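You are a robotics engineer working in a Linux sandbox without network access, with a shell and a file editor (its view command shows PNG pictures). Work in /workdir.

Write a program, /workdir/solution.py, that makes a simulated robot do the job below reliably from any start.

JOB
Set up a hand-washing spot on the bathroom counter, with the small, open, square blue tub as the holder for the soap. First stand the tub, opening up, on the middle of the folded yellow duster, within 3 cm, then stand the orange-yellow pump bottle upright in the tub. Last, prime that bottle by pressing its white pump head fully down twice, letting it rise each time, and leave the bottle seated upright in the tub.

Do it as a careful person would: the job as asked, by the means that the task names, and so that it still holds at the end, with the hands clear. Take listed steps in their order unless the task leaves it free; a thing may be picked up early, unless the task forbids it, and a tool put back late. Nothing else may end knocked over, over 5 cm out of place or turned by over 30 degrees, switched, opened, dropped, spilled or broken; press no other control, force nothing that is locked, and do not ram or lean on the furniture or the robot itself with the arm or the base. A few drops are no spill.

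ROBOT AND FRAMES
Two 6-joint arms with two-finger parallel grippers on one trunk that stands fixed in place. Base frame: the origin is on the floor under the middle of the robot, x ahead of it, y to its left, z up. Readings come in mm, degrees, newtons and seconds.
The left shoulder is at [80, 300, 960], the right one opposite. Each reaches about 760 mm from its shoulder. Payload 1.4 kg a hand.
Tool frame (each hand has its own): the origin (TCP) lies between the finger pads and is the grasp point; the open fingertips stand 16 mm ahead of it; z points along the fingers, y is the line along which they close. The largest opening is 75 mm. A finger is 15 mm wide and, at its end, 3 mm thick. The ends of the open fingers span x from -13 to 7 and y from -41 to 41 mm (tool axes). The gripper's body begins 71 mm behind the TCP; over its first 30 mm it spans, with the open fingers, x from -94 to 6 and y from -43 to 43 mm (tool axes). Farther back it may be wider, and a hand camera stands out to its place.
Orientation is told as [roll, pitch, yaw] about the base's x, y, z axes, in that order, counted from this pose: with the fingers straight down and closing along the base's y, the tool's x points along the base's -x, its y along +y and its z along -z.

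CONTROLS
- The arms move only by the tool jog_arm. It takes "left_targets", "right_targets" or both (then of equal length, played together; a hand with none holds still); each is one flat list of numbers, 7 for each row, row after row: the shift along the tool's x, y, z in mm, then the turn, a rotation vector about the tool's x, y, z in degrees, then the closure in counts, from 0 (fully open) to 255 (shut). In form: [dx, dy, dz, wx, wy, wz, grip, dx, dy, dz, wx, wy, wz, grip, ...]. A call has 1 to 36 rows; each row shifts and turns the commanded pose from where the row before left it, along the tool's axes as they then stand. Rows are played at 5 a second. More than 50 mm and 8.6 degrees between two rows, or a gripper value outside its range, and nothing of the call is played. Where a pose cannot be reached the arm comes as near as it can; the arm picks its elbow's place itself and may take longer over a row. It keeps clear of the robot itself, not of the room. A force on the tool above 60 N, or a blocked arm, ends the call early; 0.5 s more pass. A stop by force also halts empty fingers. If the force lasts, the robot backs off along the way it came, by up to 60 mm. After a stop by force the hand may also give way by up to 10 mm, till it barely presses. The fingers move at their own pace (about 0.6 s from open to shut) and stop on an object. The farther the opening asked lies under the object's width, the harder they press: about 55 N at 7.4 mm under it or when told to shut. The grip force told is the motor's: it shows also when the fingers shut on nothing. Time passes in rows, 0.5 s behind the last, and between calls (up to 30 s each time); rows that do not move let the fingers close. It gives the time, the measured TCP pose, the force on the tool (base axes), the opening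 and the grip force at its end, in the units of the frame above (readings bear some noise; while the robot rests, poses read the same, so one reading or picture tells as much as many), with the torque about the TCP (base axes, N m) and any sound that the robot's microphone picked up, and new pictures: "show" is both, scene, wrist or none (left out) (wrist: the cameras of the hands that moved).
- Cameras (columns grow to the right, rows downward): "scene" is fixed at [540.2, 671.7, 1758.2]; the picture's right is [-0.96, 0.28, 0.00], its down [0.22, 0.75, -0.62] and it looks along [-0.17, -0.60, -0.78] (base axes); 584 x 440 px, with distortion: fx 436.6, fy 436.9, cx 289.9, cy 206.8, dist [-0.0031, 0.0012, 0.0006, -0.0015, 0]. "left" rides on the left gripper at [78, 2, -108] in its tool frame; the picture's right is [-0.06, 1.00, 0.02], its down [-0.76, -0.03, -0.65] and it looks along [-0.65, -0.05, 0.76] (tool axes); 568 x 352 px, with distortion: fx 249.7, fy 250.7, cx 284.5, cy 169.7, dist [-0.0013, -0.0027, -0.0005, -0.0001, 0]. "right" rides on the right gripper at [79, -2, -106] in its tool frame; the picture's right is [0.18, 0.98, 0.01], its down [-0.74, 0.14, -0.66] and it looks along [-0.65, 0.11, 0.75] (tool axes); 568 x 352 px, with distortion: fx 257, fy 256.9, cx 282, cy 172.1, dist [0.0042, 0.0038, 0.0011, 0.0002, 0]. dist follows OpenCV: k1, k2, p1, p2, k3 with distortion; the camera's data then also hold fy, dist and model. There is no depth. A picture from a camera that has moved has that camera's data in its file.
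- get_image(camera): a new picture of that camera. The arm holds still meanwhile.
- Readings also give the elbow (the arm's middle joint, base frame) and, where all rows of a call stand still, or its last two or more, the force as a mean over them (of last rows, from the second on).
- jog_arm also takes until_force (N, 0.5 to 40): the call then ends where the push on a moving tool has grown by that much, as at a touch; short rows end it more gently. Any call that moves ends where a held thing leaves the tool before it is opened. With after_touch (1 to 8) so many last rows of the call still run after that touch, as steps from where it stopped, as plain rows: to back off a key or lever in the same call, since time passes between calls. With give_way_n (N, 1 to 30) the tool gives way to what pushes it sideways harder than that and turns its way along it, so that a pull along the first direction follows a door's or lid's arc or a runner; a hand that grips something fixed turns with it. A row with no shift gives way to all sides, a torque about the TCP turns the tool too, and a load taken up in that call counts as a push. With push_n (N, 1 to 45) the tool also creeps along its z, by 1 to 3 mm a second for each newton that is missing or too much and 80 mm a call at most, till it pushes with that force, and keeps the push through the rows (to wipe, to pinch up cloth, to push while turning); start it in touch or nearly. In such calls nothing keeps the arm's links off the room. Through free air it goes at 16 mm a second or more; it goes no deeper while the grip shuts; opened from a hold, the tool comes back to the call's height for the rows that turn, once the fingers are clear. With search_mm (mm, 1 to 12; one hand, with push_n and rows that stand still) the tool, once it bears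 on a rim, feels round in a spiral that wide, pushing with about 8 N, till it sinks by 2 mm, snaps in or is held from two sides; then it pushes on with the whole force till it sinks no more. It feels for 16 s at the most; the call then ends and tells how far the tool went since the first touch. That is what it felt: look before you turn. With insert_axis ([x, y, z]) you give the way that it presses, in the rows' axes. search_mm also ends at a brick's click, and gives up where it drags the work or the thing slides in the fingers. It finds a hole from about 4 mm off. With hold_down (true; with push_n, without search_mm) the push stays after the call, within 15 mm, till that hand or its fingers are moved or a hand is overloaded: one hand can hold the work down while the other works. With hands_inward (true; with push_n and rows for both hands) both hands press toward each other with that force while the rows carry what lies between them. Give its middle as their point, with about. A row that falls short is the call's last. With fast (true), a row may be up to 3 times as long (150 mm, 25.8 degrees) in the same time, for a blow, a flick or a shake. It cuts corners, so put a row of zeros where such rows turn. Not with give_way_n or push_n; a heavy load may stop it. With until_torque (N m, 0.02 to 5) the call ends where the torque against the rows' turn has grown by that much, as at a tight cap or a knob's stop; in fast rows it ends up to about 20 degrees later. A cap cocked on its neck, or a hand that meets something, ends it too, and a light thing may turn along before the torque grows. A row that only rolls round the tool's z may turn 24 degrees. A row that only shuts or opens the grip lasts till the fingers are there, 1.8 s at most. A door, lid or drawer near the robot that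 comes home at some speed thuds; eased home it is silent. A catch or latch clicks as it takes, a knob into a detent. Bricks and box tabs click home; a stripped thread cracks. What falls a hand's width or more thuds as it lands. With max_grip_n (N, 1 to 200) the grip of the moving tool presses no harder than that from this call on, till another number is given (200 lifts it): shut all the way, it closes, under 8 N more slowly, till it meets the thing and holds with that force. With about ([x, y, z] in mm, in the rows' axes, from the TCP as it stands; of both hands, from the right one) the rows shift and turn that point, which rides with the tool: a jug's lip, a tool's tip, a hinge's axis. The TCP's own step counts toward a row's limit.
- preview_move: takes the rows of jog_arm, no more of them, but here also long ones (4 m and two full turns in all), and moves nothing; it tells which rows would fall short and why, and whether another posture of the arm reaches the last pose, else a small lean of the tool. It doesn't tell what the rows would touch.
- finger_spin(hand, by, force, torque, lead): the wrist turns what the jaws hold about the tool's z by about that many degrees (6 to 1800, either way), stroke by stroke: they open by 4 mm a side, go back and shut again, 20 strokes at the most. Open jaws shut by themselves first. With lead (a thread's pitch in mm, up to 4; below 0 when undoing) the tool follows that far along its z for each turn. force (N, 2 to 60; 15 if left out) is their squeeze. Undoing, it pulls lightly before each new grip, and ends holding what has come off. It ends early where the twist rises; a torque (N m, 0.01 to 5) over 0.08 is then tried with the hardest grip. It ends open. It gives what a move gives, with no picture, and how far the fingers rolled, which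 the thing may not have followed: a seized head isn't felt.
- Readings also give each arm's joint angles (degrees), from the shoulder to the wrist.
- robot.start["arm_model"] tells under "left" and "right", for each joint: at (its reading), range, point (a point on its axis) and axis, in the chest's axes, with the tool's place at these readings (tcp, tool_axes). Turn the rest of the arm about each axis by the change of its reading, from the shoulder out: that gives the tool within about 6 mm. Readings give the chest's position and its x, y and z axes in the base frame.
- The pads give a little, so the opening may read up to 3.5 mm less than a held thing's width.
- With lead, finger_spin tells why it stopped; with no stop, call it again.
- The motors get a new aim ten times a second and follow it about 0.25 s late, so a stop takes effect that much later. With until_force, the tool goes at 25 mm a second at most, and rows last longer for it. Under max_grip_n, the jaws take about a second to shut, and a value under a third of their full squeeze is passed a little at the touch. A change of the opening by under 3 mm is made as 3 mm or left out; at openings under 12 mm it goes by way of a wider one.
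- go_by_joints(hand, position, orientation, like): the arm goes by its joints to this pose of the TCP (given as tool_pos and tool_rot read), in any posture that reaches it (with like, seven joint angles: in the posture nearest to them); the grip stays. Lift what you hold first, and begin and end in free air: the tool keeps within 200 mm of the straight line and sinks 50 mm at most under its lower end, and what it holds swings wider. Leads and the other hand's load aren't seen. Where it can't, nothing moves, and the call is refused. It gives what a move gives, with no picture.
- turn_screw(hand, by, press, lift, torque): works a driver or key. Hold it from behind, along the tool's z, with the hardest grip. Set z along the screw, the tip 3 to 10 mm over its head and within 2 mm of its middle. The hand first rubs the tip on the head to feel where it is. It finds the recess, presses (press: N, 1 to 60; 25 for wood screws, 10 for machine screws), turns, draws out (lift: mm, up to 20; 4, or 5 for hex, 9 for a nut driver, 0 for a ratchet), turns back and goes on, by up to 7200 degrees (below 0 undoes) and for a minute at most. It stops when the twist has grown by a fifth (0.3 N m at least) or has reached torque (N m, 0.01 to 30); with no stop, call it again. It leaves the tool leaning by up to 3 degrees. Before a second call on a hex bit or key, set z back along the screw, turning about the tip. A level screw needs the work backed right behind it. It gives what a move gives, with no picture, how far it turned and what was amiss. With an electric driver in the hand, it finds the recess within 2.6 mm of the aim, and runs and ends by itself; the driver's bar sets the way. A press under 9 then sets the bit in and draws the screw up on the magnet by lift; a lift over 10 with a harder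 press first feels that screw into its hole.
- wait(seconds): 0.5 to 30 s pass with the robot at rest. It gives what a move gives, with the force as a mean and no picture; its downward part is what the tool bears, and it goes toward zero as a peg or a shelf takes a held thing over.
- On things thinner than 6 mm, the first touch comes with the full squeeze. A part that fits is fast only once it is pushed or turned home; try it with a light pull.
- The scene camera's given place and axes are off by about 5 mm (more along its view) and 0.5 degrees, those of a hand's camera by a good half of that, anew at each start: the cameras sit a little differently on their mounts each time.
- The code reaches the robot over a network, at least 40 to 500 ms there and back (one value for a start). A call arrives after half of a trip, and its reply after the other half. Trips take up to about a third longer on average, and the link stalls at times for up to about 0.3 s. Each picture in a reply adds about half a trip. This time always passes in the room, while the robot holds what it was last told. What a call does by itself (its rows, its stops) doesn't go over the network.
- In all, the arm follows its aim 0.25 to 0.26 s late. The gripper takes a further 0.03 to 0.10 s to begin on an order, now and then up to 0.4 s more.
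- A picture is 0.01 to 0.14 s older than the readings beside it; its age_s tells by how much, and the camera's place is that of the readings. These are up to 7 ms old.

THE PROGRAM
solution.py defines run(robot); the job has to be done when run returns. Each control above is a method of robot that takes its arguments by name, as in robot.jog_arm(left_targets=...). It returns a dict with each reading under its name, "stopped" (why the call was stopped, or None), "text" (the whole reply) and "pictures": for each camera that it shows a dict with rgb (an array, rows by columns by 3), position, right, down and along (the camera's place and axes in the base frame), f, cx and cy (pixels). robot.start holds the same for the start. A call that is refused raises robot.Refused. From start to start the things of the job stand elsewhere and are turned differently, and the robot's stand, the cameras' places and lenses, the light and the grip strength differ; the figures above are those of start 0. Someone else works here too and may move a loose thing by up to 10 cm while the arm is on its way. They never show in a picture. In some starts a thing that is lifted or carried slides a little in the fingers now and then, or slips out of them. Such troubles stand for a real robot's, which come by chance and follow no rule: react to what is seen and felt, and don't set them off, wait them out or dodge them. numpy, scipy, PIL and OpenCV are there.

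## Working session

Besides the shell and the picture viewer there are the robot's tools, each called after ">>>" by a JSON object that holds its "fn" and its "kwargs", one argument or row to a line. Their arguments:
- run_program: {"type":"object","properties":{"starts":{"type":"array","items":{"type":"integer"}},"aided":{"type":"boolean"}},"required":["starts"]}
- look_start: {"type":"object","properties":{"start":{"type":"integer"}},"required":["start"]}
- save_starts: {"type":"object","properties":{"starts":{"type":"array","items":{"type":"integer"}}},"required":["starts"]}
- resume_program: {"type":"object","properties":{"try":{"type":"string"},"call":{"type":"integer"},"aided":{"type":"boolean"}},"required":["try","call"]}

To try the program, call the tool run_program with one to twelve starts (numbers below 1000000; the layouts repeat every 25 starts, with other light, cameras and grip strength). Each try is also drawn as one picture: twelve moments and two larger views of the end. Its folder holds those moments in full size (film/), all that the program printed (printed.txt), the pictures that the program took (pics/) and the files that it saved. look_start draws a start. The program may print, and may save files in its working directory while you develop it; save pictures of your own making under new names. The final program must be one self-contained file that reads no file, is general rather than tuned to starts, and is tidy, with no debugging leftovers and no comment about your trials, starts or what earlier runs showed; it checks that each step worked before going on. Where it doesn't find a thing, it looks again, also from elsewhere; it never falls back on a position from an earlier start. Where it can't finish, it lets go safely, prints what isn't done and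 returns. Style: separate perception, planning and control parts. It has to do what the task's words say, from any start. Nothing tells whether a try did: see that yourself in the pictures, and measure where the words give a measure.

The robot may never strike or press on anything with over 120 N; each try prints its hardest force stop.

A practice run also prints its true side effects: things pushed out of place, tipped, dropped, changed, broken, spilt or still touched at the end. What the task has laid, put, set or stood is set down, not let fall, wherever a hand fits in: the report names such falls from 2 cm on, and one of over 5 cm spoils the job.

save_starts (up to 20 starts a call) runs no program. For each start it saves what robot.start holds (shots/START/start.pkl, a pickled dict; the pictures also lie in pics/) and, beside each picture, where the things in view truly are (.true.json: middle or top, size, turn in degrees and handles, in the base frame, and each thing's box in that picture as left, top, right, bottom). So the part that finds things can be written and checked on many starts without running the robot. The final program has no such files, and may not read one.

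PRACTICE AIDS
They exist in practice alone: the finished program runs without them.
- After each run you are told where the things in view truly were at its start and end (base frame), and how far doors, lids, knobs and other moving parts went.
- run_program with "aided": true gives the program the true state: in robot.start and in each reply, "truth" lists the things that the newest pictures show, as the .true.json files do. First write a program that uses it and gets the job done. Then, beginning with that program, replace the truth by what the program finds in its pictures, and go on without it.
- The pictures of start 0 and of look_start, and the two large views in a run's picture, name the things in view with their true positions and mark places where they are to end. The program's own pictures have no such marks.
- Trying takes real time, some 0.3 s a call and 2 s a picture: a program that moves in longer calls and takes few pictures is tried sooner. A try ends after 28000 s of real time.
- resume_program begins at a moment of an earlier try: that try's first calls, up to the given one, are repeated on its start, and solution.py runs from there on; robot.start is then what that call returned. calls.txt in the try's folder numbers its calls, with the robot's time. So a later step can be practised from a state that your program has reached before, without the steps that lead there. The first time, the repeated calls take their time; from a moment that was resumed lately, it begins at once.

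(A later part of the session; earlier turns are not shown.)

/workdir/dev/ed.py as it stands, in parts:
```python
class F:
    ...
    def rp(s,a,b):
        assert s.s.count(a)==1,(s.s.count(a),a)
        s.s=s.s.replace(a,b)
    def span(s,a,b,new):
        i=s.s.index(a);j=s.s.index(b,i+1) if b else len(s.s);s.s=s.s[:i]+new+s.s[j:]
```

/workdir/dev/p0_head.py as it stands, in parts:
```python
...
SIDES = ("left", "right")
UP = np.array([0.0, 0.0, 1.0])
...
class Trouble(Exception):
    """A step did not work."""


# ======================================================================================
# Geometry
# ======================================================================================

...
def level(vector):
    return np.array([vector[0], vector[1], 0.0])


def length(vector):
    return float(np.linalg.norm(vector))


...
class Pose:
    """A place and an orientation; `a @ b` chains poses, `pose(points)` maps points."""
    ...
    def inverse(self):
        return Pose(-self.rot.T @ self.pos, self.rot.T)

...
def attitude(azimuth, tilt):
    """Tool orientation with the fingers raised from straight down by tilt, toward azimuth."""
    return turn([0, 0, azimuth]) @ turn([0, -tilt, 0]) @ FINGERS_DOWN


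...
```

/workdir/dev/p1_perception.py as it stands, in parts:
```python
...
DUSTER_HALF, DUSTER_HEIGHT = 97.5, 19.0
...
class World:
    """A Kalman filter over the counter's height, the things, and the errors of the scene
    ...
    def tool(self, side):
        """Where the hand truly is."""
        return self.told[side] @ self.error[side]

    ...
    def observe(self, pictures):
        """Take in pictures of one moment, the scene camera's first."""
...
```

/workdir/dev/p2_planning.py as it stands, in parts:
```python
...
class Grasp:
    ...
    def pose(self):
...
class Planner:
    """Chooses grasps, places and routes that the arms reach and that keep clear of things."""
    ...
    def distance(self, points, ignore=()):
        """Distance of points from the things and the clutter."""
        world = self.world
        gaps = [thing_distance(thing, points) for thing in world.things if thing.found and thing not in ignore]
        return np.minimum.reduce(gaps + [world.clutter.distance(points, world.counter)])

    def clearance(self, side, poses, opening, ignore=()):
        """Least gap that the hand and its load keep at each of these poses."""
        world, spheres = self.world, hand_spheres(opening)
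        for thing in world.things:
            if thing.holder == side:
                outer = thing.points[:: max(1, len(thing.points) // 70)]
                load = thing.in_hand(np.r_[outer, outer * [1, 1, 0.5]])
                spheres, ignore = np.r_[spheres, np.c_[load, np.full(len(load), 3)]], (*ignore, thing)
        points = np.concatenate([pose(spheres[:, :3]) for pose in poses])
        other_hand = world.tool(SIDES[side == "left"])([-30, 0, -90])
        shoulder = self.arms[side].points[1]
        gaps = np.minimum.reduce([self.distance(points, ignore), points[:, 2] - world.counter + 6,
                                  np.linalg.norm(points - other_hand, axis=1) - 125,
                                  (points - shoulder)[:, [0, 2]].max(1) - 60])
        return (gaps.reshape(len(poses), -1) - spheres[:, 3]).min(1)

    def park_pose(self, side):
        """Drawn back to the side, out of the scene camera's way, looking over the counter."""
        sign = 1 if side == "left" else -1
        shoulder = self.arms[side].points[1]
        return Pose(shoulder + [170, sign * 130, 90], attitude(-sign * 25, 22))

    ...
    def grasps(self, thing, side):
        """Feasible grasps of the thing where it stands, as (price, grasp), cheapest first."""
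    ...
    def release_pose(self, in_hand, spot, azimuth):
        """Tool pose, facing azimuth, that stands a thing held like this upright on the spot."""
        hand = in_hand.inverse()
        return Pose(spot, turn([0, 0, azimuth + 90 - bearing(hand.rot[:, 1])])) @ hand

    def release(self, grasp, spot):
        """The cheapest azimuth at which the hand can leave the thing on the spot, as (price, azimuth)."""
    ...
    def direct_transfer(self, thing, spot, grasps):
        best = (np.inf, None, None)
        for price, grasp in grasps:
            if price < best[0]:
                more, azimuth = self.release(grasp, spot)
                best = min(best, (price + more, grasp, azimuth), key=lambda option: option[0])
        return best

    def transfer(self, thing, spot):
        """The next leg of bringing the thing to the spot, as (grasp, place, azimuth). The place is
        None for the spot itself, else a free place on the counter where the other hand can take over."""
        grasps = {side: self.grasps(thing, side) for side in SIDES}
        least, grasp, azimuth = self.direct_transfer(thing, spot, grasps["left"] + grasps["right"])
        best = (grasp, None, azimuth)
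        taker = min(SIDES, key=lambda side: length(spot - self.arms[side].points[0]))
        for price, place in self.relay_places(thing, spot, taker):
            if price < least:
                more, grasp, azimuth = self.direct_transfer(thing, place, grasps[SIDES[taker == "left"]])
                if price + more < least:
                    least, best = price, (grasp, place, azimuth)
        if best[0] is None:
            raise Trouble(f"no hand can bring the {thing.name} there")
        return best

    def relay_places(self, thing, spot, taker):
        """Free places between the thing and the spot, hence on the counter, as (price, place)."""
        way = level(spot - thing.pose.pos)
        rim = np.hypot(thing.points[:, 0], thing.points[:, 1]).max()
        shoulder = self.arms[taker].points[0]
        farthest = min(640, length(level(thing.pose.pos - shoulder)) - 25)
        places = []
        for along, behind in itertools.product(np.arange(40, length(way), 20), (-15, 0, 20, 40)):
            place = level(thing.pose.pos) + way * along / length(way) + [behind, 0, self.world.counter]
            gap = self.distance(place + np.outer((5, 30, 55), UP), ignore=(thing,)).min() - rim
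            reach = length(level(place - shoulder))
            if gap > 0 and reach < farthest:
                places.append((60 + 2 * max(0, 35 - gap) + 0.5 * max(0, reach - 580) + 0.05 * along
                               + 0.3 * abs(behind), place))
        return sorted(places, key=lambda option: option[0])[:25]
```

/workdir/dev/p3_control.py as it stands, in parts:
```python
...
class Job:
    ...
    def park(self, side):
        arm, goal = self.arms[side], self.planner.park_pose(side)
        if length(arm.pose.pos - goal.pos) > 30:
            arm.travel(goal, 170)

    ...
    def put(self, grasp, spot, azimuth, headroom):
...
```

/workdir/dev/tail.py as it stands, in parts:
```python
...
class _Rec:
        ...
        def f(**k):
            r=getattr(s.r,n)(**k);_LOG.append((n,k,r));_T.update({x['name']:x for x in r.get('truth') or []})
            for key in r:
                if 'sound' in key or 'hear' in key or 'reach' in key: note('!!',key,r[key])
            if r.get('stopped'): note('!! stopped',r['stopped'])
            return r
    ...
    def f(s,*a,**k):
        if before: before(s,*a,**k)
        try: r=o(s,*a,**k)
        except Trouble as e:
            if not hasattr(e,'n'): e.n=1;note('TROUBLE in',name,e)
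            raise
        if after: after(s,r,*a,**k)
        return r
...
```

```bash
cd /workdir/dev; cat p3_control.py tail.py build.sh ed.py mont.py t7.py
```

```text
# ======================================================================================
# Control
# ======================================================================================

class Arm:
    """Moves one hand to true poses. The joints are soft, so the commanded pose (aim) is kept
    apart from the pose that is read."""

    MOST_ROWS = 36

    def __init__(self, robot, side, world, planner):
        self.robot, self.side, self.world, self.planner = robot, side, world, planner
        self.reply = robot.start
        self.aim = tool_reading(robot.start, side)
        self.opening = WIDE_OPEN

    @property
    def pose(self):
        return self.world.tool(self.side)

    def reading(self, name):
        return np.array(self.reply[f"{self.side}_{name}"])

    def play(self, aims, **options):
        """Command these poses, one per row."""
        closure = round(255 * (1 - self.opening / WIDE_OPEN))
        for first in range(0, len(aims), self.MOST_ROWS):
            rows, last = [], self.aim
            for aim in aims[first:first + self.MOST_ROWS]:
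                rows += [*Pose().step_to(last.inverse() @ aim).tolist(), closure]
                last = aim
            try:
                self.reply = self.robot.jog_arm(**{self.side + "_targets": rows}, **options)
            except self.robot.Refused as refusal:
                raise Trouble(f"a move was refused: {refusal}") from refusal
            self.aim = last
            self.world.follow(self.reply)
            if self.reply["stopped"] or "out of reach" in self.reply["text"]:
                self.aim = self.world.told[self.side]
                raise Trouble(f"the {self.side} hand stopped: {self.reply['stopped'] or 'out of reach'}")

    def aim_for(self, pose):
        return pose @ self.world.error[self.side].inverse()

    def move(self, vias, speed=130.0):
        """Go straight from via to via, easing in and out; speed is in mm/s."""
        corners = [self.aim] + [self.aim_for(pose) for pose in vias]
        fine = [pose for a, b in zip(corners, corners[1:]) for pose in between(a, b, speed / 20, 1.5)]
        aims, at = [], -1
        while at < len(fine) - 1:
            at += min(4, len(aims) + 1, (len(fine) - at) // 2)
            aims.append(fine[at])
        self.play(aims)

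    def travel(self, goal, speed=130.0):
        opening = max(self.opening, self.world.opening[self.side])
        self.move(self.planner.route(self.side, goal, opening), speed)

    def nudge(self, step, speed=40.0):
        self.play(between(self.aim, self.aim.stepped(step), speed / 5))

    def settle(self, goal, tolerance=2.0):
        """Work off the lag that friction and load leave."""
        for _ in range(5):
            miss = self.pose.step_to(goal)
            if length(miss[:3]) < tolerance:
                return
            if length(self.aim.pos + miss[:3] - self.aim_for(goal).pos) > 35:
                raise Trouble(f"the {self.side} hand is held back")
            self.nudge(miss)

    def grip(self, opening, **options):
        self.opening = opening
        self.play([self.aim] * 2, **options)
        return float(self.reading("width"))

    def lower_onto(self, goal):
        """Sink toward goal in small steps until the load bears on something."""
        self.play(between(self.aim, self.aim.stepped(self.pose.step_to(goal.shifted(9 * UP))), 8))
        stalls = 0
        for _ in range(12):
            before = self.pose.pos[2]
            drift = np.clip(level(goal.pos - self.pose.pos), -2, 2) * (stalls == 0)
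            self.nudge(np.r_[drift - 4 * UP, 0, 0, 0])
            stalls = stalls + 1 if before - self.pose.pos[2] < 1.5 else 0
            if stalls >= (2 if self.pose.pos[2] < goal.pos[2] + 7 else 5):
                break
        return self.pose.pos[2] - goal.pos[2]


class Job:
    """The steps of the job, each checked before the next."""

    def __init__(self, robot):
        self.robot = robot
        self.world = World(robot.start)
        self.planner = Planner(robot.start, self.world)
        self.arms = {side: Arm(robot, side, self.world, self.planner) for side in SIDES}

    def look(self, *sides):
        """Update the world from the scene camera and these hands' cameras."""
        pictures = {}
        for camera in ("scene", *sides):
            pictures.update(self.robot.get_image(camera=camera)["pictures"])
        self.world.observe(pictures)

    def park(self, side):
        arm, goal = self.arms[side], self.planner.park_pose(side)
        if length(arm.pose.pos - goal.pos) > 30:
            arm.travel(goal, 170)

    def survey(self):
        self.world.observe({"scene": self.robot.start["pictures"]["scene"]})
        for side, arm in self.arms.items():
            arm.move([arm.pose.shifted(100 * UP), self.planner.park_pose(side)])
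        self.look(*SIDES)
        self.world.map_clutter()

    def pick(self, grasp):
        thing, arm = grasp.thing, self.arms[grasp.side]
        planned = thing.pose.pos
        for stage in range(3):
            goal = grasp.approach(grasp.pose())[stage]
            if stage == 0:
                arm.opening = WIDE_OPEN
                arm.travel(goal, 170)
            else:
                if arm.opening != grasp.opening:
                    arm.grip(grasp.opening)
                arm.move([goal], 80)
                arm.settle(goal, 3)
            self.look(arm.side)
            if not thing.seen_by or length(level(thing.pose.pos - planned)) > (25, 12, 8)[stage]:
                raise Trouble(f"the {thing.name} is not where it was")
            planned = thing.pose.pos
        arm.settle(grasp.pose())
        width = arm.grip(0)
        self.world.hold(thing, arm.side)
        lifted = arm.pose.shifted(45 * UP)
        arm.move([lifted], 80)
        self.look(arm.side)

    def put(self, grasp, spot, azimuth, headroom):
        thing, arm = grasp.thing, self.arms[grasp.side]

        def goal():
            return self.planner.release_pose(thing.in_hand, spot(), azimuth)

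        arm.travel(goal().shifted((headroom + 12) * UP))
        for _ in range(3):
            self.look(*SIDES)
            if length(level(thing.pose.pos - spot())) < 3 and thing.pose.lean() < 2:
                break
            arm.settle(goal().shifted(headroom * UP))
        above = arm.lower_onto(goal())
        arm.grip(grasp.opening)
        self.world.rest(thing, spot()[2] - self.world.counter, 3)
        arm.move(grasp.approach(arm.pose)[1::-1], 80)
        self.look(*SIDES)

    def bring(self, thing, spot, headroom):
        for _ in range(2):
            grasp, relay, azimuth = self.planner.transfer(thing, spot())
            self.park(SIDES[grasp.side == "left"])
            self.pick(grasp)
            if relay is None:
                self.put(grasp, spot, azimuth, headroom)
                return
            self.put(grasp, lambda: level(relay) + self.world.counter * UP, azimuth, 22)

    def do(self):
        world = self.world
        self.survey()
        self.bring(world.tub, lambda: world.duster.pose(DUSTER_HEIGHT * UP), 22)
        self.bring(world.bottle, lambda: world.tub.pose(TUB_FLOOR * UP), 68)


def run(robot):
    Job(robot).do()


# ---- development hooks
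import pickle, time, traceback
np.set_printoptions(precision=1, suppress=True, linewidth=250)
_N={'tub':'detergent cup','bottle':'hand wash pump bottle','duster':'folded duster'}
_LOG=[];_T={};_OUT=[]
def note(*a): _OUT.append(f'[{len(_LOG)}] '+' '.join(str(x) for x in a))
class _Rec:
    def __init__(s,r): s.r=r;s.start=r.start;s.Refused=r.Refused
    def __getattr__(s,n):
        def f(**k):
            r=getattr(s.r,n)(**k);_LOG.append((n,k,r));_T.update({x['name']:x for x in r.get('truth') or []})
            for key in r:
                if 'sound' in key or 'hear' in key or 'reach' in key: note('!!',key,r[key])
            if r.get('stopped'): note('!! stopped',r['stopped'])
            return r
        return f
def _hook(cls,name,after=None,before=None):
    if not hasattr(cls,name): return
    o=getattr(cls,name)
    def f(s,*a,**k):
        if before: before(s,*a,**k)
        try: r=o(s,*a,**k)
        except Trouble as e:
            if not hasattr(e,'n'): e.n=1;note('TROUBLE in',name,e)
            raise
        if after: after(s,r,*a,**k)
        return r
    setattr(cls,name,f)
def _obs(w,r,p):
    o=f'  see z{w.counter:.0f}'
    for t in w.things:
        c=t.pose(t.points[:,2].max()/2*UP if t.name!='bottle' else 68*UP);o+=f" | {t.name[0]} {''.join(sorted(c[0] for c in t.seen_by)):3} {c.round().astype(int)} l{t.pose.lean():.1f}"
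        if _N[t.name] in _T: x=_T[_N[t.name]];o+=f" e{(c-x['centre']).round().astype(int)} L{x.get('tilt','')}"
    note(o)
def _arm(n): return lambda a,r,*x,**k: note(' ',n,a.side[0],a.pose.pos,'lag',a.world.told[a.side].pos-a.aim.pos,'f',a.reading('wrist_force'),'w',a.reading('width'),'' if r is None else np.round(r,1),'t',a.reply['time_s'])
_hook(World,'observe',_obs)
_hook(World,'loosen',lambda w,r,t:note('  loosen',t.name) if t.found else 0)
for _n in('move','settle','grip','lower_onto'): _hook(Arm,_n,_arm(_n))
_hook(Planner,'route',lambda p,r,*a,**k:note('  route',[x.pos.round().tolist() for x in r]) if len(r)>1 else 0)
_hook(Planner,'transfer',lambda p,r,*a:note('transfer',r[0].thing.name,r[0].side,round(r[0].azimuth),r[0].tilt,r[0].wall,r[1],round(r[2])))
for _n in('pick','put','park','prime','stroke','recover','search'): _hook(Job,_n,before=(lambda n:lambda *a,**k:note(n))(_n))
_run=run
def run(robot):
    t=time.process_time()
    try: _run(_Rec(robot))
    except Exception: note(traceback.format_exc());print('CRASH',traceback.format_exc()[-300:])
    finally:
        note('cpu',time.process_time()-t)
        open('notes.txt','w').write('\n'.join(_OUT)+'\n');pickle.dump((robot.start,_LOG),open('log.pkl','wb'))
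cd /workdir/dev; cat p0_head.py p1_perception.py p2_planning.py p3_control.py "$@" > ../solution.py
class F:
    def __init__(s,f): s.f='/workdir/dev/'+f;s.s=open(s.f).read()
    def __enter__(s): return s
    def __exit__(s,t,*a):
        if t is None: open(s.f,'w').write(s.s)
    def rp(s,a,b):
        assert s.s.count(a)==1,(s.s.count(a),a)
        s.s=s.s.replace(a,b)
    def span(s,a,b,new):
        i=s.s.index(a);j=s.s.index(b,i+1) if b else len(s.s);s.s=s.s[:i]+new+s.s[j:]
import sys,cv2,numpy as np,os
def mont(files,out,cols=3,scale=1.0):
    ims=[]
    for f in files:
        im=cv2.imread(f) if isinstance(f,str) else f
        if isinstance(f,str):
            if 'scene' not in f and 'film' not in f: im=np.ascontiguousarray(im[::-1,::-1])
            im=cv2.resize(im,None,fx=scale,fy=scale,interpolation=cv2.INTER_CUBIC if scale>1 else cv2.INTER_AREA)
            cv2.putText(im,os.path.basename(f)[:-4],(3,14),0,0.5,(0,255,0),1)
        ims.append(im)
    h=max(i.shape[0] for i in ims);w=max(i.shape[1] for i in ims)
    n=-(-len(ims)//cols);M=np.zeros((n*h,cols*w,3),np.uint8)
    for k,i in enumerate(ims): M[k//cols*h:k//cols*h+i.shape[0],k%cols*w:k%cols*w+i.shape[1]]=i
    cv2.imwrite(out,M)
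if __name__=='__main__': mont(sys.argv[3:],'/workdir/v/m.png',int(sys.argv[1]),float(sys.argv[2]))
import pickle,glob,time,json,sys
exec(open('p0_head.py').read()+open('p1_perception.py').read()+open('p2_planning.py').read())
np.set_printoptions(precision=0,suppress=True,linewidth=220)
for i in range(15):
    s=pickle.load(open(f'../shots/{i}/start.pkl','rb'))
    w=World(s);w.observe({'scene':s['pictures']['scene']});p=Planner(s,w)
    for k in SIDES: w.told[k]=p.park_pose(k)
    if i==0: print(p.joints('left',p.park_pose('left')))
    o=[]
    for th,spot in((w.tub,w.duster.pose(19*UP)),(w.bottle,w.duster.pose(23*UP))):
      for n in range(2):
        t=time.time()
        try: g,r,a=p.transfer(th,spot)
        except Trouble as e: o.append(str(e));break
        o.append(f'{g.side[0]} {g.azimuth-p.arms[g.side].azimuth(th.pose.pos):.0f} {g.tilt} {g.wall} {r} {time.time()-t:.1f}s')
        ih=g.pose().inverse()@th.pose;th.pose=p.release_pose(ih,spot if r is None else r,a)@ih
        if r is None: break
    print(i,' | '.join(o))
```

```bash
cd /workdir/dev; ls ../shots/4 ../shots/4/pics ../runs/*; python mont.py 2 1.4 ../shots/0/pics/000_scene.png ../shots/4/pics/000_scene.png; python t7.py; cat ../shots/4/pics/000_scene.true.json | head -c 3000
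```

```text
../runs/002_start0:
calls.txt
film
film.png
log.pkl
pics
printed.txt
solution.py

../runs/003_start0:
calls.txt
film
film.png
log.pkl
pics
printed.txt
solution.py

../runs/003_start1:
calls.txt
film
film.png
log.pkl
pics
printed.txt
solution.py

../runs/003_start14:
calls.txt
film
film.png
log.pkl
pics
printed.txt
solution.py

../runs/003_start4:
calls.txt
film
film.png
log.pkl
pics
printed.txt
solution.py

../runs/003_start7:
calls.txt
film
film.png
log.pkl
pics
printed.txt
solution.py

../runs/003_start9:
calls.txt
film
film.png
log.pkl
pics
printed.txt
solution.py

../shots/4:
pics
start.pkl

../shots/4/pics:
000_left.json
000_left.png
000_left.true.json
000_right.json
000_right.png
000_right.true.json
000_scene.json
000_scene.png
000_scene.true.json
[-39. -12.  98.  84.  70. -62.]
0 r 30 25 -1 [ 471. -109.  886.] 0.6s | l -20 43 -1 None 0.3s | l 0 69 0 None 0.1s
1 r 17 43 -1 [552.  10. 867.] 0.3s | l -27 35 -1 None 0.2s | l 20 69 0 None 0.1s
2 r -8 35 1 [492.  50. 859.] 0.4s | l -21 25 1 None 0.1s | l 0 69 0 None 0.1s
3 r -20 25 -1 [488. -79. 876.] 0.3s | l -21 35 -1 None 0.2s | l 10 69 0 None 0.1s
4 no hand can bring the tub there | r 0 69 0 None 0.1s
5 r 32 25 -1 [ 463. -122.  865.] 0.6s | l -20 35 -1 None 0.2s | l 0 69 0 None 0.1s
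6 l 40 43 1 None 0.4s | r 0 69 0 None 0.1s
7 r -34 35 -1 None 0.2s | r 0 69 0 None 0.1s
8 r -39 25 -1 [ 475. -125.  876.] 0.6s | l -21 43 -1 None 0.3s | r 0 69 0 None 0.1s
9 r -46 25 -1 [524. -75. 867.] 0.4s | l -25 43 -1 None 0.3s | l 0 69 0 None 0.1s
10 r 15 25 -1 [ 506. -141.  858.] 0.3s | l -26 50 -1 None 0.3s | l 0 69 0 None 0.1s
11 r -5 25 -1 [502. -77. 870.] 0.3s | l -23 35 -1 None 0.2s | l 0 69 0 None 0.1s
12 r -9 25 -1 [ 454. -123.  890.] 0.3s | l -19 43 -1 None 0.3s | l 10 69 0 None 0.2s
13 r -9 50 1 None 0.2s | r 0 69 0 None 0.1s
14 r -20 25 -1 [516. -85. 874.] 0.3s | l -25 43 -1 None 0.3s | l 0 69 0 None 0.1s
{"time_s": 0.0, "things": [{"name": "detergent cup", "centre": [506.0, -136.0, 908.0], "size": [90.0, 100.0, 55.0], "yaw": -7.0, "tilt": 0, "foot_top_z": [881.0, 936.0], "box": [371, 298, 458, 375]}, {"name": "folded duster", "centre": [495.0, 153.0, 891.0], "corners": [[431.0, 275.0, 881.0], [373.0, 90.0, 900.0], [559.0, 31.0, 881.0], [617.0, 215.0, 900.0]], "top_z": 900.0, "box": [212, 217, 350, 319]}, {"name": "hand wash pump bottle", "centre": [490.0, -37.0, 949.0], "size": [60.0, 50.0, 136.0], "yaw": 57.0, "tilt": 0, "foot_top_z": [881.0, 1017.0], "box": [342, 262, 378, 336]}, {"name": "washer cup", "top": [506.0, -136.0, 885.0], "size": [84.0, 94.0], "yaw": -7.0}, {"name": "hand wash pump bottle pump", "centre": [494.0, -40.0, 1045.0], "handles": [[490.0, -37.0, 1051.0]], "moves": "slides", "axis": [0.0, 0.0, -1.0], "now": -0.0, "shut_open": [0.0, 12.0], "box": [357, 246, 387, 268]}, {"name": "spectacles", "centre": [670.0, 245.0, 902.0], "size": [138.0, 50.0, 41.0], "yaw": -92.0, "tilt": 0, "foot_top_z": [881.0, 922.0], "box": [284, 179, 334, 219]}, {"name": "rinsing cup", "centre": [664.0, -173.0, 919.0], "size": [60.0, 57.0, 75.0], "yaw": -2.0,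 "tilt": 0, "foot_top_z": [881.0, 956.0], "box": [466, 267, 509, 321]}, {"name": "dental retainer", "centre": [686.0, 390.0, 886.0], "size": [62.0, 45.0, 11.0], "yaw": -2.0, "tilt": 0, "foot_top_z": [880.0, 891.0], "box": [259, 167, 282, 182]}, {"name": "tablet", "centre": [640.0, -71.0, 887.0], "size": [13.0, 13.0, 6.0], "yaw": -69.0, "tilt": 0, "foot_top_z": [884.0, 890.0], "box": [422, 282, 429, 288]}, {"name": "tablet", "centre": [635.0, -46.0, 887.0], "size": [13.0, 13.0, 6.0], "yaw": 39.0, "tilt": 0, "foot_top_z": [884.0, 890.0], "box": [409, 277, 416, 283]}, {"name": "pill dish", "centre": [643.0, -56.0, 886.0], "size": [62.0, 62.0, 11.0], "yaw": 39.0, "tilt": 0, "foot_top_z": [881.0, 892.0], "box": [403, 266, 437, 292]}, {"name": "counter top right drawer", "centre": [592.0, -553.0, 712.0], "handles": [[368.0, -544.0, 748.0]], "moves": "slides", "axis": [-1.0, 0.04, 0.0], "now": 0.0, "shut_open": [0.0, 391.0]}, {"name": "silver bangle", "centre": [679.0, 99.0, 885.0], "size": [73.0, 74.0, 11.0], "yaw": -2.0, "tilt": 0, "foot_top_z": [879.0, 891.0], "box": [348, 220, 383, 245]}, {"name": "tablet", "centre": [657.0, -54.0, 887.0], "size": [13.0, 13.0, 6.0], "yaw": 147.0, "tilt": 0, "foot_top_z": [884.0, 890.0], "box": [420, 273, 427, 278]}, {"name": "ultrasonic cleaner start button", "centre": [725.0, 197.0, 928.0], "handles": [[725.0, 197.0, 930.0]], "moves": "slides", "axis": [0.0, 0.0, -1.0], "now": -0.0, "shut_open": [0.0, 3.0], "box": [339, 181, 350, 188]}, {"name": "counter left door", "centre": [439.0, 233.0, 469.0], "handles": [[395.0, 125.0, 701.0]], "moves": "turns", "axis": [0.0, 0.0, -1.0], "pivot": [438.0, 392.0, 106.0], "now": 0.0, "shut_open": [0.0, 105.0], "box": [186, 265, 288, 444]}]}
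```

View /workdir/v/m.png

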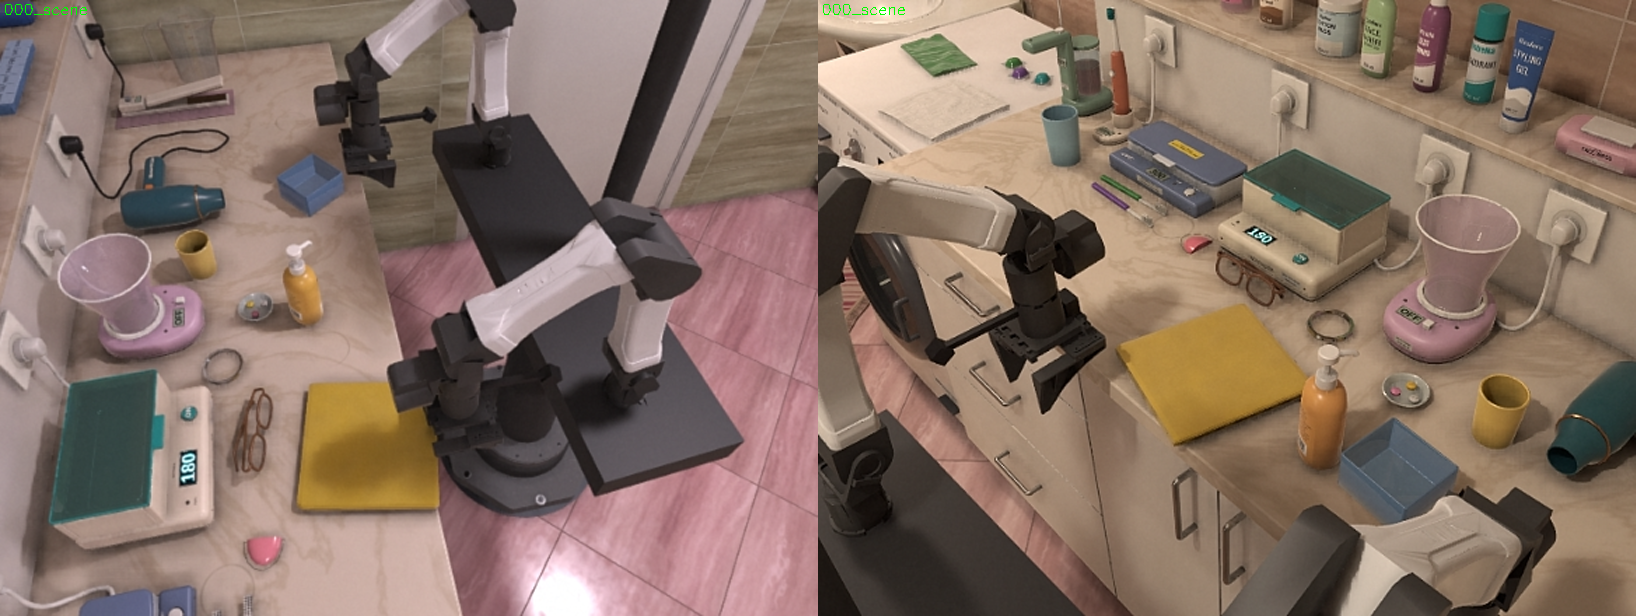

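```bash
cd /workdir/dev; cat > t8.py <<'E'
import pickle,glob,time,json,sys
exec(open('p0_head.py').read()+open('p1_perception.py').read()+open('p2_planning.py').read())
np.set_printoptions(precision=0,suppress=True,linewidth=220)
s=pickle.load(open(f'../shots/4/start.pkl','rb'))
w=World(s);w.observe({'scene':s['pictures']['scene']});p=Planner(s,w)
for k in SIDES: w.told[k]=p.park_pose(k)
print([ (t.name,t.pose.pos) for t in w.things],w.counter)
print(s['arm_model']['left'], s['chest position'])
for side in SIDES:
    for pr,g in p.grasps(w.tub,side):
        print(side,round(pr),round(g.azimuth),g.tilt,g.wall,p.release(g,w.duster.pose(19*UP)))
print(p.relay_places(w.tub,w.duster.pose(19*UP),'left'))
K=p.arms['left']
for z in (0,40,80,120,170,200,240):
    o=[]
    for tilt in (0,15,25,35,43,50,60,69,80,90):
        rs=[r for r in range(150,800,5) if K.inverse(Pose([K.points[0][0]+r,K.points[0][1],880+z],attitude(0,tilt))) is not None]
        o.append(f'{tilt}:{rs[0]}-{rs[-1]}' if rs else '-')
    print(z,*o)
E
python t8.py
```

```text
[('duster', array([511., 177., 853.])), ('tub', array([ 528., -118.,  852.])), ('bottle', array([505., -19., 853.]))] 852.5197942407259
{'at': [0.15, 7.45, 0.0, 117.51, 55.97, 90.28, -0.28], 'range': [[-148.0, 173.0], [-88.0, 118.0], [0.0, 0.0], [2.0, 175.0], [-88.0, 88.0], [2.0, 178.0], [-118.0, 118.0]], 'point': [[60.0, 300.0, -40.9], [80.0, 299.9, 0.0], [80.0, 299.9, 0.0], [114.2, 299.8, 261.8], [349.4, 299.2, 170.6], [387.7, 299.1, 95.9], [347.6, 299.4, 61.3]], 'axis': [[0.0, 0.0, -1.0], [0.0026, 1.0, 0.0], [0.0, 0.0, 0.0], [0.0026, 1.0, 0.0], [0.0026, 1.0, 0.0], [0.9999, -0.0026, -0.0162], [0.0162, -0.0049, 0.9999]], 'slides': [False, False, False, False, False, False, False], 'tcp': [301.5, 300.4, -69.0], 'tool_axes': [[-0.9998, 0.0074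, 0.0162], [0.0075, 1.0, 0.0048], [-0.0162, 0.0049, -0.9999]]} [-0.0, 0.0, 960.0]
right 21 -8 25 -1 (inf, None)
right 26 -8 35 -1 (inf, None)
right 30 -8 43 -1 (inf, None)
right 34 -8 50 -1 (inf, None)
right 36 82 35 1 (inf, None)
right 40 82 43 1 (inf, None)
right 43 82 50 -1 (inf, None)
right 43 82 50 1 (inf, None)
right 85 82 25 1 (inf, None)
[]
0 0:150-455 15:150-520 25:150-565 35:150-610 43:150-645 50:155-670 60:275-705 69:320-735 80:365-755 90:520-765
40 0:150-430 15:150-505 25:150-550 35:150-595 43:150-630 50:150-660 60:180-700 69:285-730 80:345-755 90:455-765
80 0:150-390 15:150-485 25:150-530 35:150-580 43:150-615 50:150-645 60:160-690 69:200-720 80:310-750 90:355-765
120 0:150-320 15:150-460 25:150-505 35:150-555 43:150-595 50:150-630 60:150-675 69:180-705 80:220-740 90:320-760
170 - 15:155-390 25:150-470 35:150-520 43:150-565 50:150-600 60:150-650 69:150-685 80:195-725 90:230-750
200 - - 25:150-440 35:150-495 43:150-540 50:150-580 60:150-630 69:150-670 80:170-715 90:210-740
240 - - 25:250-340 35:150-455 43:150-505 50:150-545 60:150-600 69:150-645 80:150-695 90:180-725
```

```bash
cd /workdir/dev; cat > e.py <<'E'
from ed import F
with F('p2_planning.py') as f:
    f.rp("attitude(-sign * 25, 22)","attitude(-sign * 25, 30)")
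    f.span("    def transfer(self, thing, spot):",None,'''    def transfer(self, thing, spot):
        """The next leg of bringing the thing to the spot, as (grasp, relay, azimuth). The relay is
        None for the spot itself, else a free place from which the other hand can take over."""
        grasps = {side: self.grasps(thing, side) for side in SIDES}
        least, grasp, azimuth = self.direct_transfer(thing, spot, grasps["left"] + grasps["right"])
        best = (grasp, None, azimuth)
        taker = min(SIDES, key=lambda side: length(spot - self.arms[side].points[0]))
        workable = 0
        for price, place in self.relay_places(thing, spot, taker):
            if price + 40 >= least or workable == 4:
                break
            first, grasp, azimuth = self.direct_transfer(thing, place, grasps[other(taker)])
            if grasp is None:
                continue
            stood, in_hand = thing.pose, grasp.pose().inverse() @ thing.pose
            thing.pose = self.release_pose(in_hand, place, azimuth) @ in_hand
            second = self.direct_transfer(thing, spot, self.grasps(thing, taker))[0]
            thing.pose = stood
            workable += second < np.inf
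            if price + first + second < least:
                least, best = price + first + second, (grasp, place, azimuth)
        if best[0] is None:
            raise Trouble(f"no hand can bring the {thing.name} there")
        return best

    def relay_places(self, thing, spot, taker):
        """Free places as (price, place): on the duster, or on the counter, which is sure to
        extend between the thing and the spot and behind that line."""
        world = self.world
        way = level(spot - thing.pose.pos)
        places = [(0.05 * along + 0.3 * abs(behind), (thing,),
                   level(thing.pose.pos) + way * along / length(way) + [behind, 0, world.counter])
                  for along in np.arange(20, length(way), 20) for behind in (-15, 0, 20, 40, 70)]
        if thing is world.tub:
            places += [(25, (thing, world.duster), world.duster.pose([x, y, DUSTER_HEIGHT]))
                       for x, y in itertools.product((-45, 0, 45), repeat=2)]
        rim = np.hypot(thing.points[:, 0], thing.points[:, 1]).max()
        shoulder = self.arms[taker].points[0]
        farthest = min(670, length(level(thing.pose.pos - shoulder)) - 15)
        priced = []
        for price, ignore, place in places:
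            gap = self.distance(place + np.outer((5, 30, 55), UP), ignore).min() - rim
            reach = length(level(place - shoulder))
            if gap > 0 and reach < farthest:
                priced.append((30 + price + 2 * max(0, 35 - gap) + 0.5 * max(0, reach - 580), place))
        return sorted(priced, key=lambda option: option[0])[:30]
''')
    f.rp('world.tool(SIDES[side == "left"])','world.tool(other(side))')
with F('p0_head.py') as f:
    f.rp('''    """A step did not work."""
''','''    """A step did not work."""


def other(side):
    return "right" if side == "left" else "left"
''')
with F('p3_control.py') as f:
    f.rp('SIDES[grasp.side == "left"]','other(grasp.side)')
    f.rp('''            self.put(grasp, lambda: level(relay) + self.world.counter * UP, azimuth, 22)''','''            self.put(grasp, lambda: relay + (self.world.counter - counter) * UP, azimuth, 22)''')
    f.rp('''            self.park(other(grasp.side))
''','''            counter = self.world.counter
            self.park(other(grasp.side))
''')
E
python e.py; python t7.py; sh build.sh tail.py
```

```text
[-45. -14. 101.  82.  62. -67.]
0 r 30 25 -1 [ 456. -109.  886.] 0.7s | l -18 35 -1 None 0.2s | l 0 69 0 None 0.1s
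1 r 17 35 -1 [556. -10. 867.] 0.6s | l -28 35 -1 None 0.2s | l 20 69 0 None 0.1s
2 r -8 35 1 [492.  50. 859.] 0.4s | l -21 25 1 None 0.1s | l 0 69 0 None 0.1s
3 r -20 25 -1 [488. -79. 876.] 0.4s | l -21 35 -1 None 0.2s | l 10 69 0 None 0.1s
4 r -29 43 -1 [454. 148. 872.] 1.6s | l -20 35 -1 None 0.2s | l 0 69 0 None 0.1s
5 r 32 25 -1 [ 463. -122.  865.] 0.6s | l -20 35 -1 None 0.2s | l 0 69 0 None 0.1s
6 l 40 43 1 None 0.4s | r 0 69 0 None 0.1s
7 r -34 35 -1 None 0.2s | r 0 69 0 None 0.1s
8 r -39 25 -1 [ 475. -125.  876.] 0.7s | l -21 43 -1 None 0.3s | r 0 69 0 None 0.1s
9 r -46 25 -1 [524. -75. 867.] 0.6s | l -25 43 -1 None 0.3s | l 0 69 0 None 0.1s
10 r 15 25 -1 [ 505. -161.  858.] 2.7s | l -27 50 -1 None 0.3s | l 0 69 0 None 0.1s
11 r -5 25 -1 [502. -77. 870.] 0.4s | l -23 35 -1 None 0.2s | l 0 69 0 None 0.1s
12 r -9 25 -1 [ 455. -103.  890.] 0.4s | l -18 35 -1 None 0.2s | l 10 69 0 None 0.2s
13 r -9 50 1 None 0.2s | r 0 69 0 None 0.1s
14 r -20 25 -1 [516. -85. 874.] 2.2s | l -25 43 -1 None 0.3s | l 0 69 0 None 0.1s
```

>>> {"fn": "run_program", "kwargs": {
  "starts": [0],
  "aided": true
}}

```text
start 0: the program ran to its end; ended at 104 s after 117 calls; force stops 0; side effects: none; picture: runs/004_start0/film.png
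truly, at the start (base frame, mm): detergent cup middle [473.0, -276.0, 906.0], turned 122.0 degrees; folded duster middle [488.0, 288.0, 888.0]; hand wash pump bottle middle [537.0, 19.0, 946.0], turned -59.0 degrees; hand wash pump bottle pump middle [532.0, 16.0, 1042.0], slid to -0.0 (shut 0.0, open 12.0); spectacles middle [657.0, 226.0, 899.0], turned -107.0 degrees; dental retainer middle [666.0, 403.0, 883.0], turned -12.0 degrees; counter top right drawer middle [579.0, -560.0, 709.0], slid to 0.0 (shut 0.0, open 391.0); tablet middle [631.0, -24.0, 884.0], turned 93.0 degrees; pill dish middle [622.0, -13.0, 884.0], turned -15.0 degrees; rinsing cup middle [706.0, -135.0, 916.0], turned -50.0 degrees; silver bangle middle [690.0, 89.0, 882.0], turned -4.0 degrees; tablet middle [625.0, -1.0, 884.0], turned -15.0 degrees; ultrasonic cleaner start button middle [739.0, 186.0, 925.0], slid to -0.0 (shut 0.0, open 3.0)
truly, at the end (base frame, mm): detergent cup middle [473.0, 127.0, 906.0], turned 137.0 degrees; folded duster middle [488.0, 288.0, 888.0]; hand wash pump bottle middle [476.0, 123.0, 950.0], turned -47.0 degrees; washer cup top [473.0, 127.0, 882.0], turned 137.0 degrees; hand wash pump bottle pump middle [472.0, 119.0, 1046.0], slid to -0.0 (shut 0.0, open 12.0); pill dish middle [622.0, -13.0, 884.0], turned -15.0 degrees; silver bangle middle [690.0, 89.0, 882.0], turned -4.0 degrees; spectacles middle [657.0, 226.0, 899.0], turned -107.0 degrees; facial steamer switch middle [741.0, -34.0, 923.0], slid to 0.0 (shut 0.0, open 12.0); rinsing cup middle [706.0, -135.0, 916.0], turned -50.0 degrees; ultrasonic cleaner start button middle [739.0, 186.0, 925.0], slid to -0.0 (shut 0.0, open 3.0); facial steamer middle [796.0, -24.0, 964.0], turned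 -94.0 degrees; dental retainer middle [666.0, 403.0, 883.0], turned -12.0 degrees
truly, parts that move: hand wash pump bottle pump slides from 0 (shut) to 12 (open) mm: -0 at the start, -0 to -0 on the way, -0 at the end; counter top right drawer slides from 0 (shut) to 391 (open) mm: 0 at the start, 0 to 0 on the way, 0 at the end; ultrasonic cleaner start button slides from 0 (shut) to 3 (open) mm: -0 at the start, -0 to -0 on the way, -0 at the end; hair dryer switch slides from 0 (shut) to 18 (open) mm: 0 at the start, 0 to 0 on the way, 0 at the end; straightener jaw turns from 0 (shut) to 10 (open) degrees: -0 at the start, -0 to -0 on the way, -0 at the end; facial steamer switch slides from 0 (shut) to 12 (open) mm: 0 at the start, 0 to 0 on the way, 0 at the end; counter right door turns from 0 (shut) to 105 (open) degrees: 0 at the start, 0 to 0 on the way, 0 at the end; ultrasonic cleaner lid turns from 0 (shut) to 98 (open) degrees: -0 at the start, -0 to -0 on the way, -0 at the end
```

```bash
cd /workdir; cat runs/004_start0/notes.txt
```

```text
[0]   see z886 | d s   [485 279 896] l0.0 | t s   [ 464 -289  914] l0.0 | b s   [531  14 954] l0.0
[1]   move l [ 249.5  430.2 1046.1] lag [-0.4  0.4 -3.9] f [ 1.2 -2.5 -1.1] w 74.9  t 3.5
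[2]   move r [ 249.  -429.5 1047.6] lag [-0.9  0.6 -2.4] f [-0.1  3.4 -2.9] w 74.9  t 7.0
[5]   see z883 | d lrs [487 291 893] l0.0 e[-1  3  5] L | t lrs [ 468 -275  911] l0.1 e[-5  1  5] L0 | b rs  [535  24 951] l0.0 e[-2  5  5] L0
[5] transfer tub right 32 25 -1 [474.4 -95.2 883. ] 26
[5] park
[5] pick
[6]   move r [ 428.1 -348.   993.8] lag [-3.2  0.5 -0.7] f [-5.5  0.2 -3. ] w 74.9  t 10.7
[8]   see z882 | d s   [489 291 891] l0.0 e[1 3 3] L | t rs  [ 470 -275  909] l0.1 e[-3  1  3] L0 | b rs  [536  24 949] l0.1 e[-1  5  3] L0
[9]   grip r [ 426.9 -348.8  996.9] lag [-0.6  0.2  0.1] f [-1.6 -0.7 -0.6] w 33.6 33.6 t 12.4
[10]   move r [ 477.4 -318.1  967. ] lag [-4.3 -0.2  0.6] f [-5.2  0.2 -1.5] w 33.6  t 14.6
[11]   settle r [ 481.9 -318.   965.6] lag [-4.  -0.3 -0.1] f [-5.  -0.1 -1.2] w 33.6  t 15.4
[13]   see z882 | d s   [488 291 891] l0.0 e[0 3 3] L | t rs  [ 469 -275  909] l0.1 e[-4  1  3] L0 | b rs  [536  24 949] l0.1 e[-1  5  3] L0
[14]   move r [ 491.7 -313.2  923.9] lag [ 0.3 -1.1  5.7] f [-3.3 -1.   0.5] w 33.6  t 17.6
[15]   settle r [ 492.  -311.3  917.7] lag [ 0.8 -0.4  5.1] f [-0.6 -0.2  1.1] w 33.6  t 18.4
[17]   see z881 | d s   [488 291 891] l0.0 e[0 3 3] L | t rs  [ 469 -275  909] l0.2 e[-4  1  3] L0 | b rs  [536  24 949] l0.1 e[-1  5  3] L0
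[17]   settle r [ 492.3 -311.4  917.9] lag [ 0.8 -0.4  5.1] f [-0.6 -0.2  1.1] w 33.6  t 18.4
[18]   grip r [ 492.6 -311.9  917.3] lag [ 1.1 -0.9  4.5] f [-0.2  0.6  3. ] w 2.4 2.4 t 20.1
[19]   move r [ 490.8 -312.5  952.4] lag [ -1.9  -0.7 -10. ] f [-4.4  0.5 -4.1] w 2.1  t 21.9
[21]   see z882 | d s   [487 291 891] l0.0 e[-1  3  3] L | t rs  [ 466 -275  944] l1.5 e[-5  1  4] L1 | b rs  [535  24 949] l0.1 e[-2  5  3] L0
[21] put
[22]   move r [ 493.2 -135.7  952. ] lag [-1.8 -1.7 -0.6] f [-10.2  -5.1  -4.4] w 2.1  t 25.1
[25]   see z882 | d ls  [487 291 892] l0.1 e[-1  3  4] L | t ls  [474 -95 941] l1.0 e[-4  3  5] L2 | b rs  [535  24 949] l0.1 e[-2  5  3] L0
[30]   lower_onto r [ 495.4 -133.4  923.1] lag [ 0.2 -0.8  9.7] f [4.9 1.7 6. ] w 2.1 3.4 t 30.1
[31]   grip r [ 495.6 -134.1  916.7] lag [ 0.5 -1.5  3.3] f [2.  1.  1.8] w 34.3 34.3 t 31.5
[32]   move r [ 435.7 -162.4  988.4] lag [ 3.   2.4 -3.3] f [5.9 2.9 1.8] w 34.3  t 34.3
[35]   see z882 | d lrs [487 291 892] l0.1 e[-1  3  4] L | t lrs [476 -95 910] l0.0 e[-3  2  4] L0 | b rs  [535  24 950] l0.1 e[-2  5  4] L0
[35] transfer tub right 26 43 1 [467.3 124.6 882.3] 46
[35] park
[35] pick
[36]   move r [395.7 -89.1 991. ] lag [ 1.3 -0.8 -3. ] f [2.8 0.6 0.3] w 74.9  t 39.7
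[38]   see z881 | d s   [488 292 891] l0.1 e[0 4 3] L | t rs  [478 -94 909] l0.0 e[-1  3  3] L0 | b rs  [536  24 948] l0.1 e[-1  5  2] L0
[39]   grip r [398.6 -88.6 992.8] lag [ 0.9 -0.7 -3.2] f [3.  1.3 1.1] w 34.3 34.3 t 41.3
[40]   move r [442.2 -62.9 964.1] lag [-5.7 -1.3 -2. ] f [-3.6 -2.4 -1.2] w 34.3  t 43.3
[41]   settle r [450.3 -62.5 966.8] lag [-3.3 -2.2 -1.2] f [-3.4 -1.6 -0.5] w 34.3  t 44.1
[43]   see z881 | d s   [489 292 891] l0.1 e[1 4 3] L | t rs  [478 -94 909] l0.1 e[-1  3  3] L0 | b rs  [536  24 948] l0.1 e[-1  5  2] L0
[44]   move r [459.2 -54.9 923.3] lag [0.5 1.2 5.2] f [-0.5  0.9  1.8] w 34.3  t 46.3
[45]   settle r [458.9 -55.8 917.4] lag [0.5 1.5 4.4] f [-3.6 -0.9  0.8] w 34.3  t 47.3
[47]   see z881 | d rs  [488 292 891] l0.1 e[0 4 3] L | t r   [478 -94 909] l0.1 e[-1  3  3] L0 | b rs  [536  24 948] l0.2 e[-1  5  2] L0
[50]   settle r [457.7 -56.5 918.3] lag [-3.2 -0.8 -9.2] f [ 3.2  2.4 -0.3] w 34.3  t 50.1
[51]   grip r [458.4 -55.9 918.6] lag [-2.5 -0.2 -8.9] f [1.5 1.7 0.5] w 2.1 2.1 t 51.3
[52]   move r [455.4 -58.2 950.1] lag [ -3.1  -2.4 -13.6] f [-4.2 -1.8 -3.6] w 2.1  t 53.2
[54]   see z881 | d s   [488 292 890] l0.1 e[0 4 2] L | t rs  [473 -96 941] l1.2 e[-3  4  3] L2 | b rs  [536  24 948] l0.2 e[-1  5  2] L0
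[54] put
[54]   route [[356.0, 48.0, 950.0], [437.0, 154.0, 950.0]]
[55]   move r [434.8 153.2 950. ] lag [-2.5 -0.8 -0.5] f [3.9 7.  2.4] w 2.1  t 57.2
[58]   loosen tub
[58]   see z881 | d lrs [488 292 890] l0.1 e[1 4 2] L | t lrs [469 125 929] l4.4 e[1 2 1] L4 | b s   [536  24 948] l0.1 e[-1  5  2] L0
[58]   settle r [435.3 152.6 947. ] lag [-2.5 -0.8 -0.5] f [3.9 7.  2.4] w 2.1  t 57.2
[61]   see z881 | d lrs [488 292 891] l0.0 e[1 4 3] L | t lrs [465 121 931] l4.5 e[-3 -2  3] L4 | b s   [535  25 948] l0.1 e[-2  6  2] L0
[64]   settle r [435.2 153.7 946.5] lag [-1.8 -1.  -5.5] f [-5.5 -4.2 -2.2] w 2.1  t 60.9
[67]   see z881 | d lrs [487 292 890] l0.0 e[0 4 2] L | t lrs [466 123 929] l0.9 e[-3 -1  4] L2 | b s   [535  25 947] l0.1 e[-2  6  1] L0
[74]   lower_onto r [435.4 154.9 927.5] lag [ 3.9  3.1 12.2] f [8.  9.  6.1] w 2.1 2.2 t 67.5
[75]   grip r [433.9 153.5 924. ] lag [2.4 1.7 8.6] f [0.5 0.3 1.5] w 34.3 34.3 t 68.7
[76]   move r [387.2 102.2 991.8] lag [ 1.7 -0.8 -7.3] f [6.3 6.4 3.4] w 34.3  t 71.5
[79]   see z880 | d lrs [487 292 890] l0.0 e[-1  4  2] L | t lrs [471 127 908] l0.0 e[-2  0  2] L0 | b s   [535  25 947] l0.1 e[-2  6  1] L0
[79] transfer bottle right 34 69 0 None 46
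[79] park
[79] pick
[80]   move r [440.5 -39.1 986. ] lag [ 0.4  0.9 -4.3] f [4.9 4.1 0.9] w 74.5  t 74.3
[82]   loosen tub
[82]   see z879 | d s   [488 293 889] l0.1 e[0 5 1] L | t rs  [468 135 907] l0.1 e[-5  8  1] L0 | b rs  [536  25 946] l0.1 e[-1  6  0] L0
[83]   move r [480.5 -11.7 969.4] lag [-3.9 -2.  -2.7] f [-3.9 -2.4  0.2] w 74.5  t 76.8
[87]   settle r [484.1  -9.1 971. ] lag [1.6 1.3 5.1] f [ 0.2 -0.4  2.8] w 74.5  t 80.0
[89]   loosen tub
[89]   loosen tub
[89]   see z879 | d s   [488 294 889] l0.1 e[0 6 1] L | t rs  [469 150 907] l0.1 e[-4 23  1] L0 | b rs  [536  26 946] l0.1 e[-1  7  0] L0
[90]   move r [534.9  24.  965.7] lag [-0.6 -1.7  2. ] f [-6.  -3.4 -0.4] w 74.5  t 82.6
[90]   settle r [534.9  24.  965.7] lag [-0.6 -1.7  2. ] f [-6.  -3.4 -0.4] w 74.5  t 82.6
[92]   loosen tub
[92]   see z879 | d s   [487 294 888] l0.1 e[-1  6  0] L | t s   [471 127 906] l0.1 e[-2  0  0] L0 | b rs  [535  26 945] l0.1 e[-2  7 -1] L0
[94]   settle r [535.4  26.3 964.7] lag [-0.4 -0.4  6.5] f [-1.7 -0.9  1.5] w 74.5  t 84.6
[95]   grip r [536.1  26.6 965.4] lag [ 0.4 -0.1  7.2] f [-1.1 -1.3  1. ] w 58.8 58.8 t 85.8
[96]   move r [529.   20.9 972.8] lag [ -7.5  -5.9 -37.9] f [ 4.3  2.9 -5.1] w 58.8  t 87.8
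[98]   see z879 | d s   [487 294 888] l0.1 e[-1  6  0] L | t s   [471 127 907] l0.1 e[-2  0  1] L0 | b rs  [527  19 953] l5.9 e[0 7 1] L6
[98] put
[98]   route [[501.0, 75.0, 1082.0], [472.0, 128.0, 1052.0]]
[99]   move r [ 466.7  119.9 1031.5] lag [ -5.1  -8.3 -20.3] f [-0.2 -2.1 -1.8] w 58.8  t 90.9
[102]   see z879 | d lrs [488 294 888] l0.1 e[0 6 0] L | t ls  [471 127 906] l0.1 e[-2  0  0] L0 | b r   [ 465  117 1009] l4.4 e[-2  7 -2] L4
[103]   settle r [ 473.4  129.5 1039.9] lag [ -3.9  -7.  -19.8] f [3.4 3.3 0.3] w 58.8  t 92.7
[106]   see z878 | d ls  [488 294 888] l0.1 e[0 6 0] L | t ls  [471 127 906] l0.2 e[-2  0  0] L0 | b r   [ 472  128 1019] l0.1 e[-3  6 -2] L1
[112]   lower_onto r [473.4 129.6 969.8] lag [ -3.9  -6.2 -10.6] f [-0.2  0.2  0.2] w 58.8 -1.8 t 99.5
[113]   grip r [475.8 132.8 976.3] lag [-1.4 -2.9 -4. ] f [-1.8 -2.4  0.5] w 74.5 74.5 t 100.7
[114]   move r [ 398.8   51.6 1000.3] lag [ 2.8  1.6 -1. ] f [2.7 2.2 0. ] w 74.5  t 103.5
[117]   see z878 | d ls  [488 295 888] l0.1 e[0 7 0] L | t ls  [471 127 906] l0.2 e[-2  0  0] L0 | b r   [478 132 950] l0.3 e[2 9 0] L0
[117] cpu 8.586099807
```

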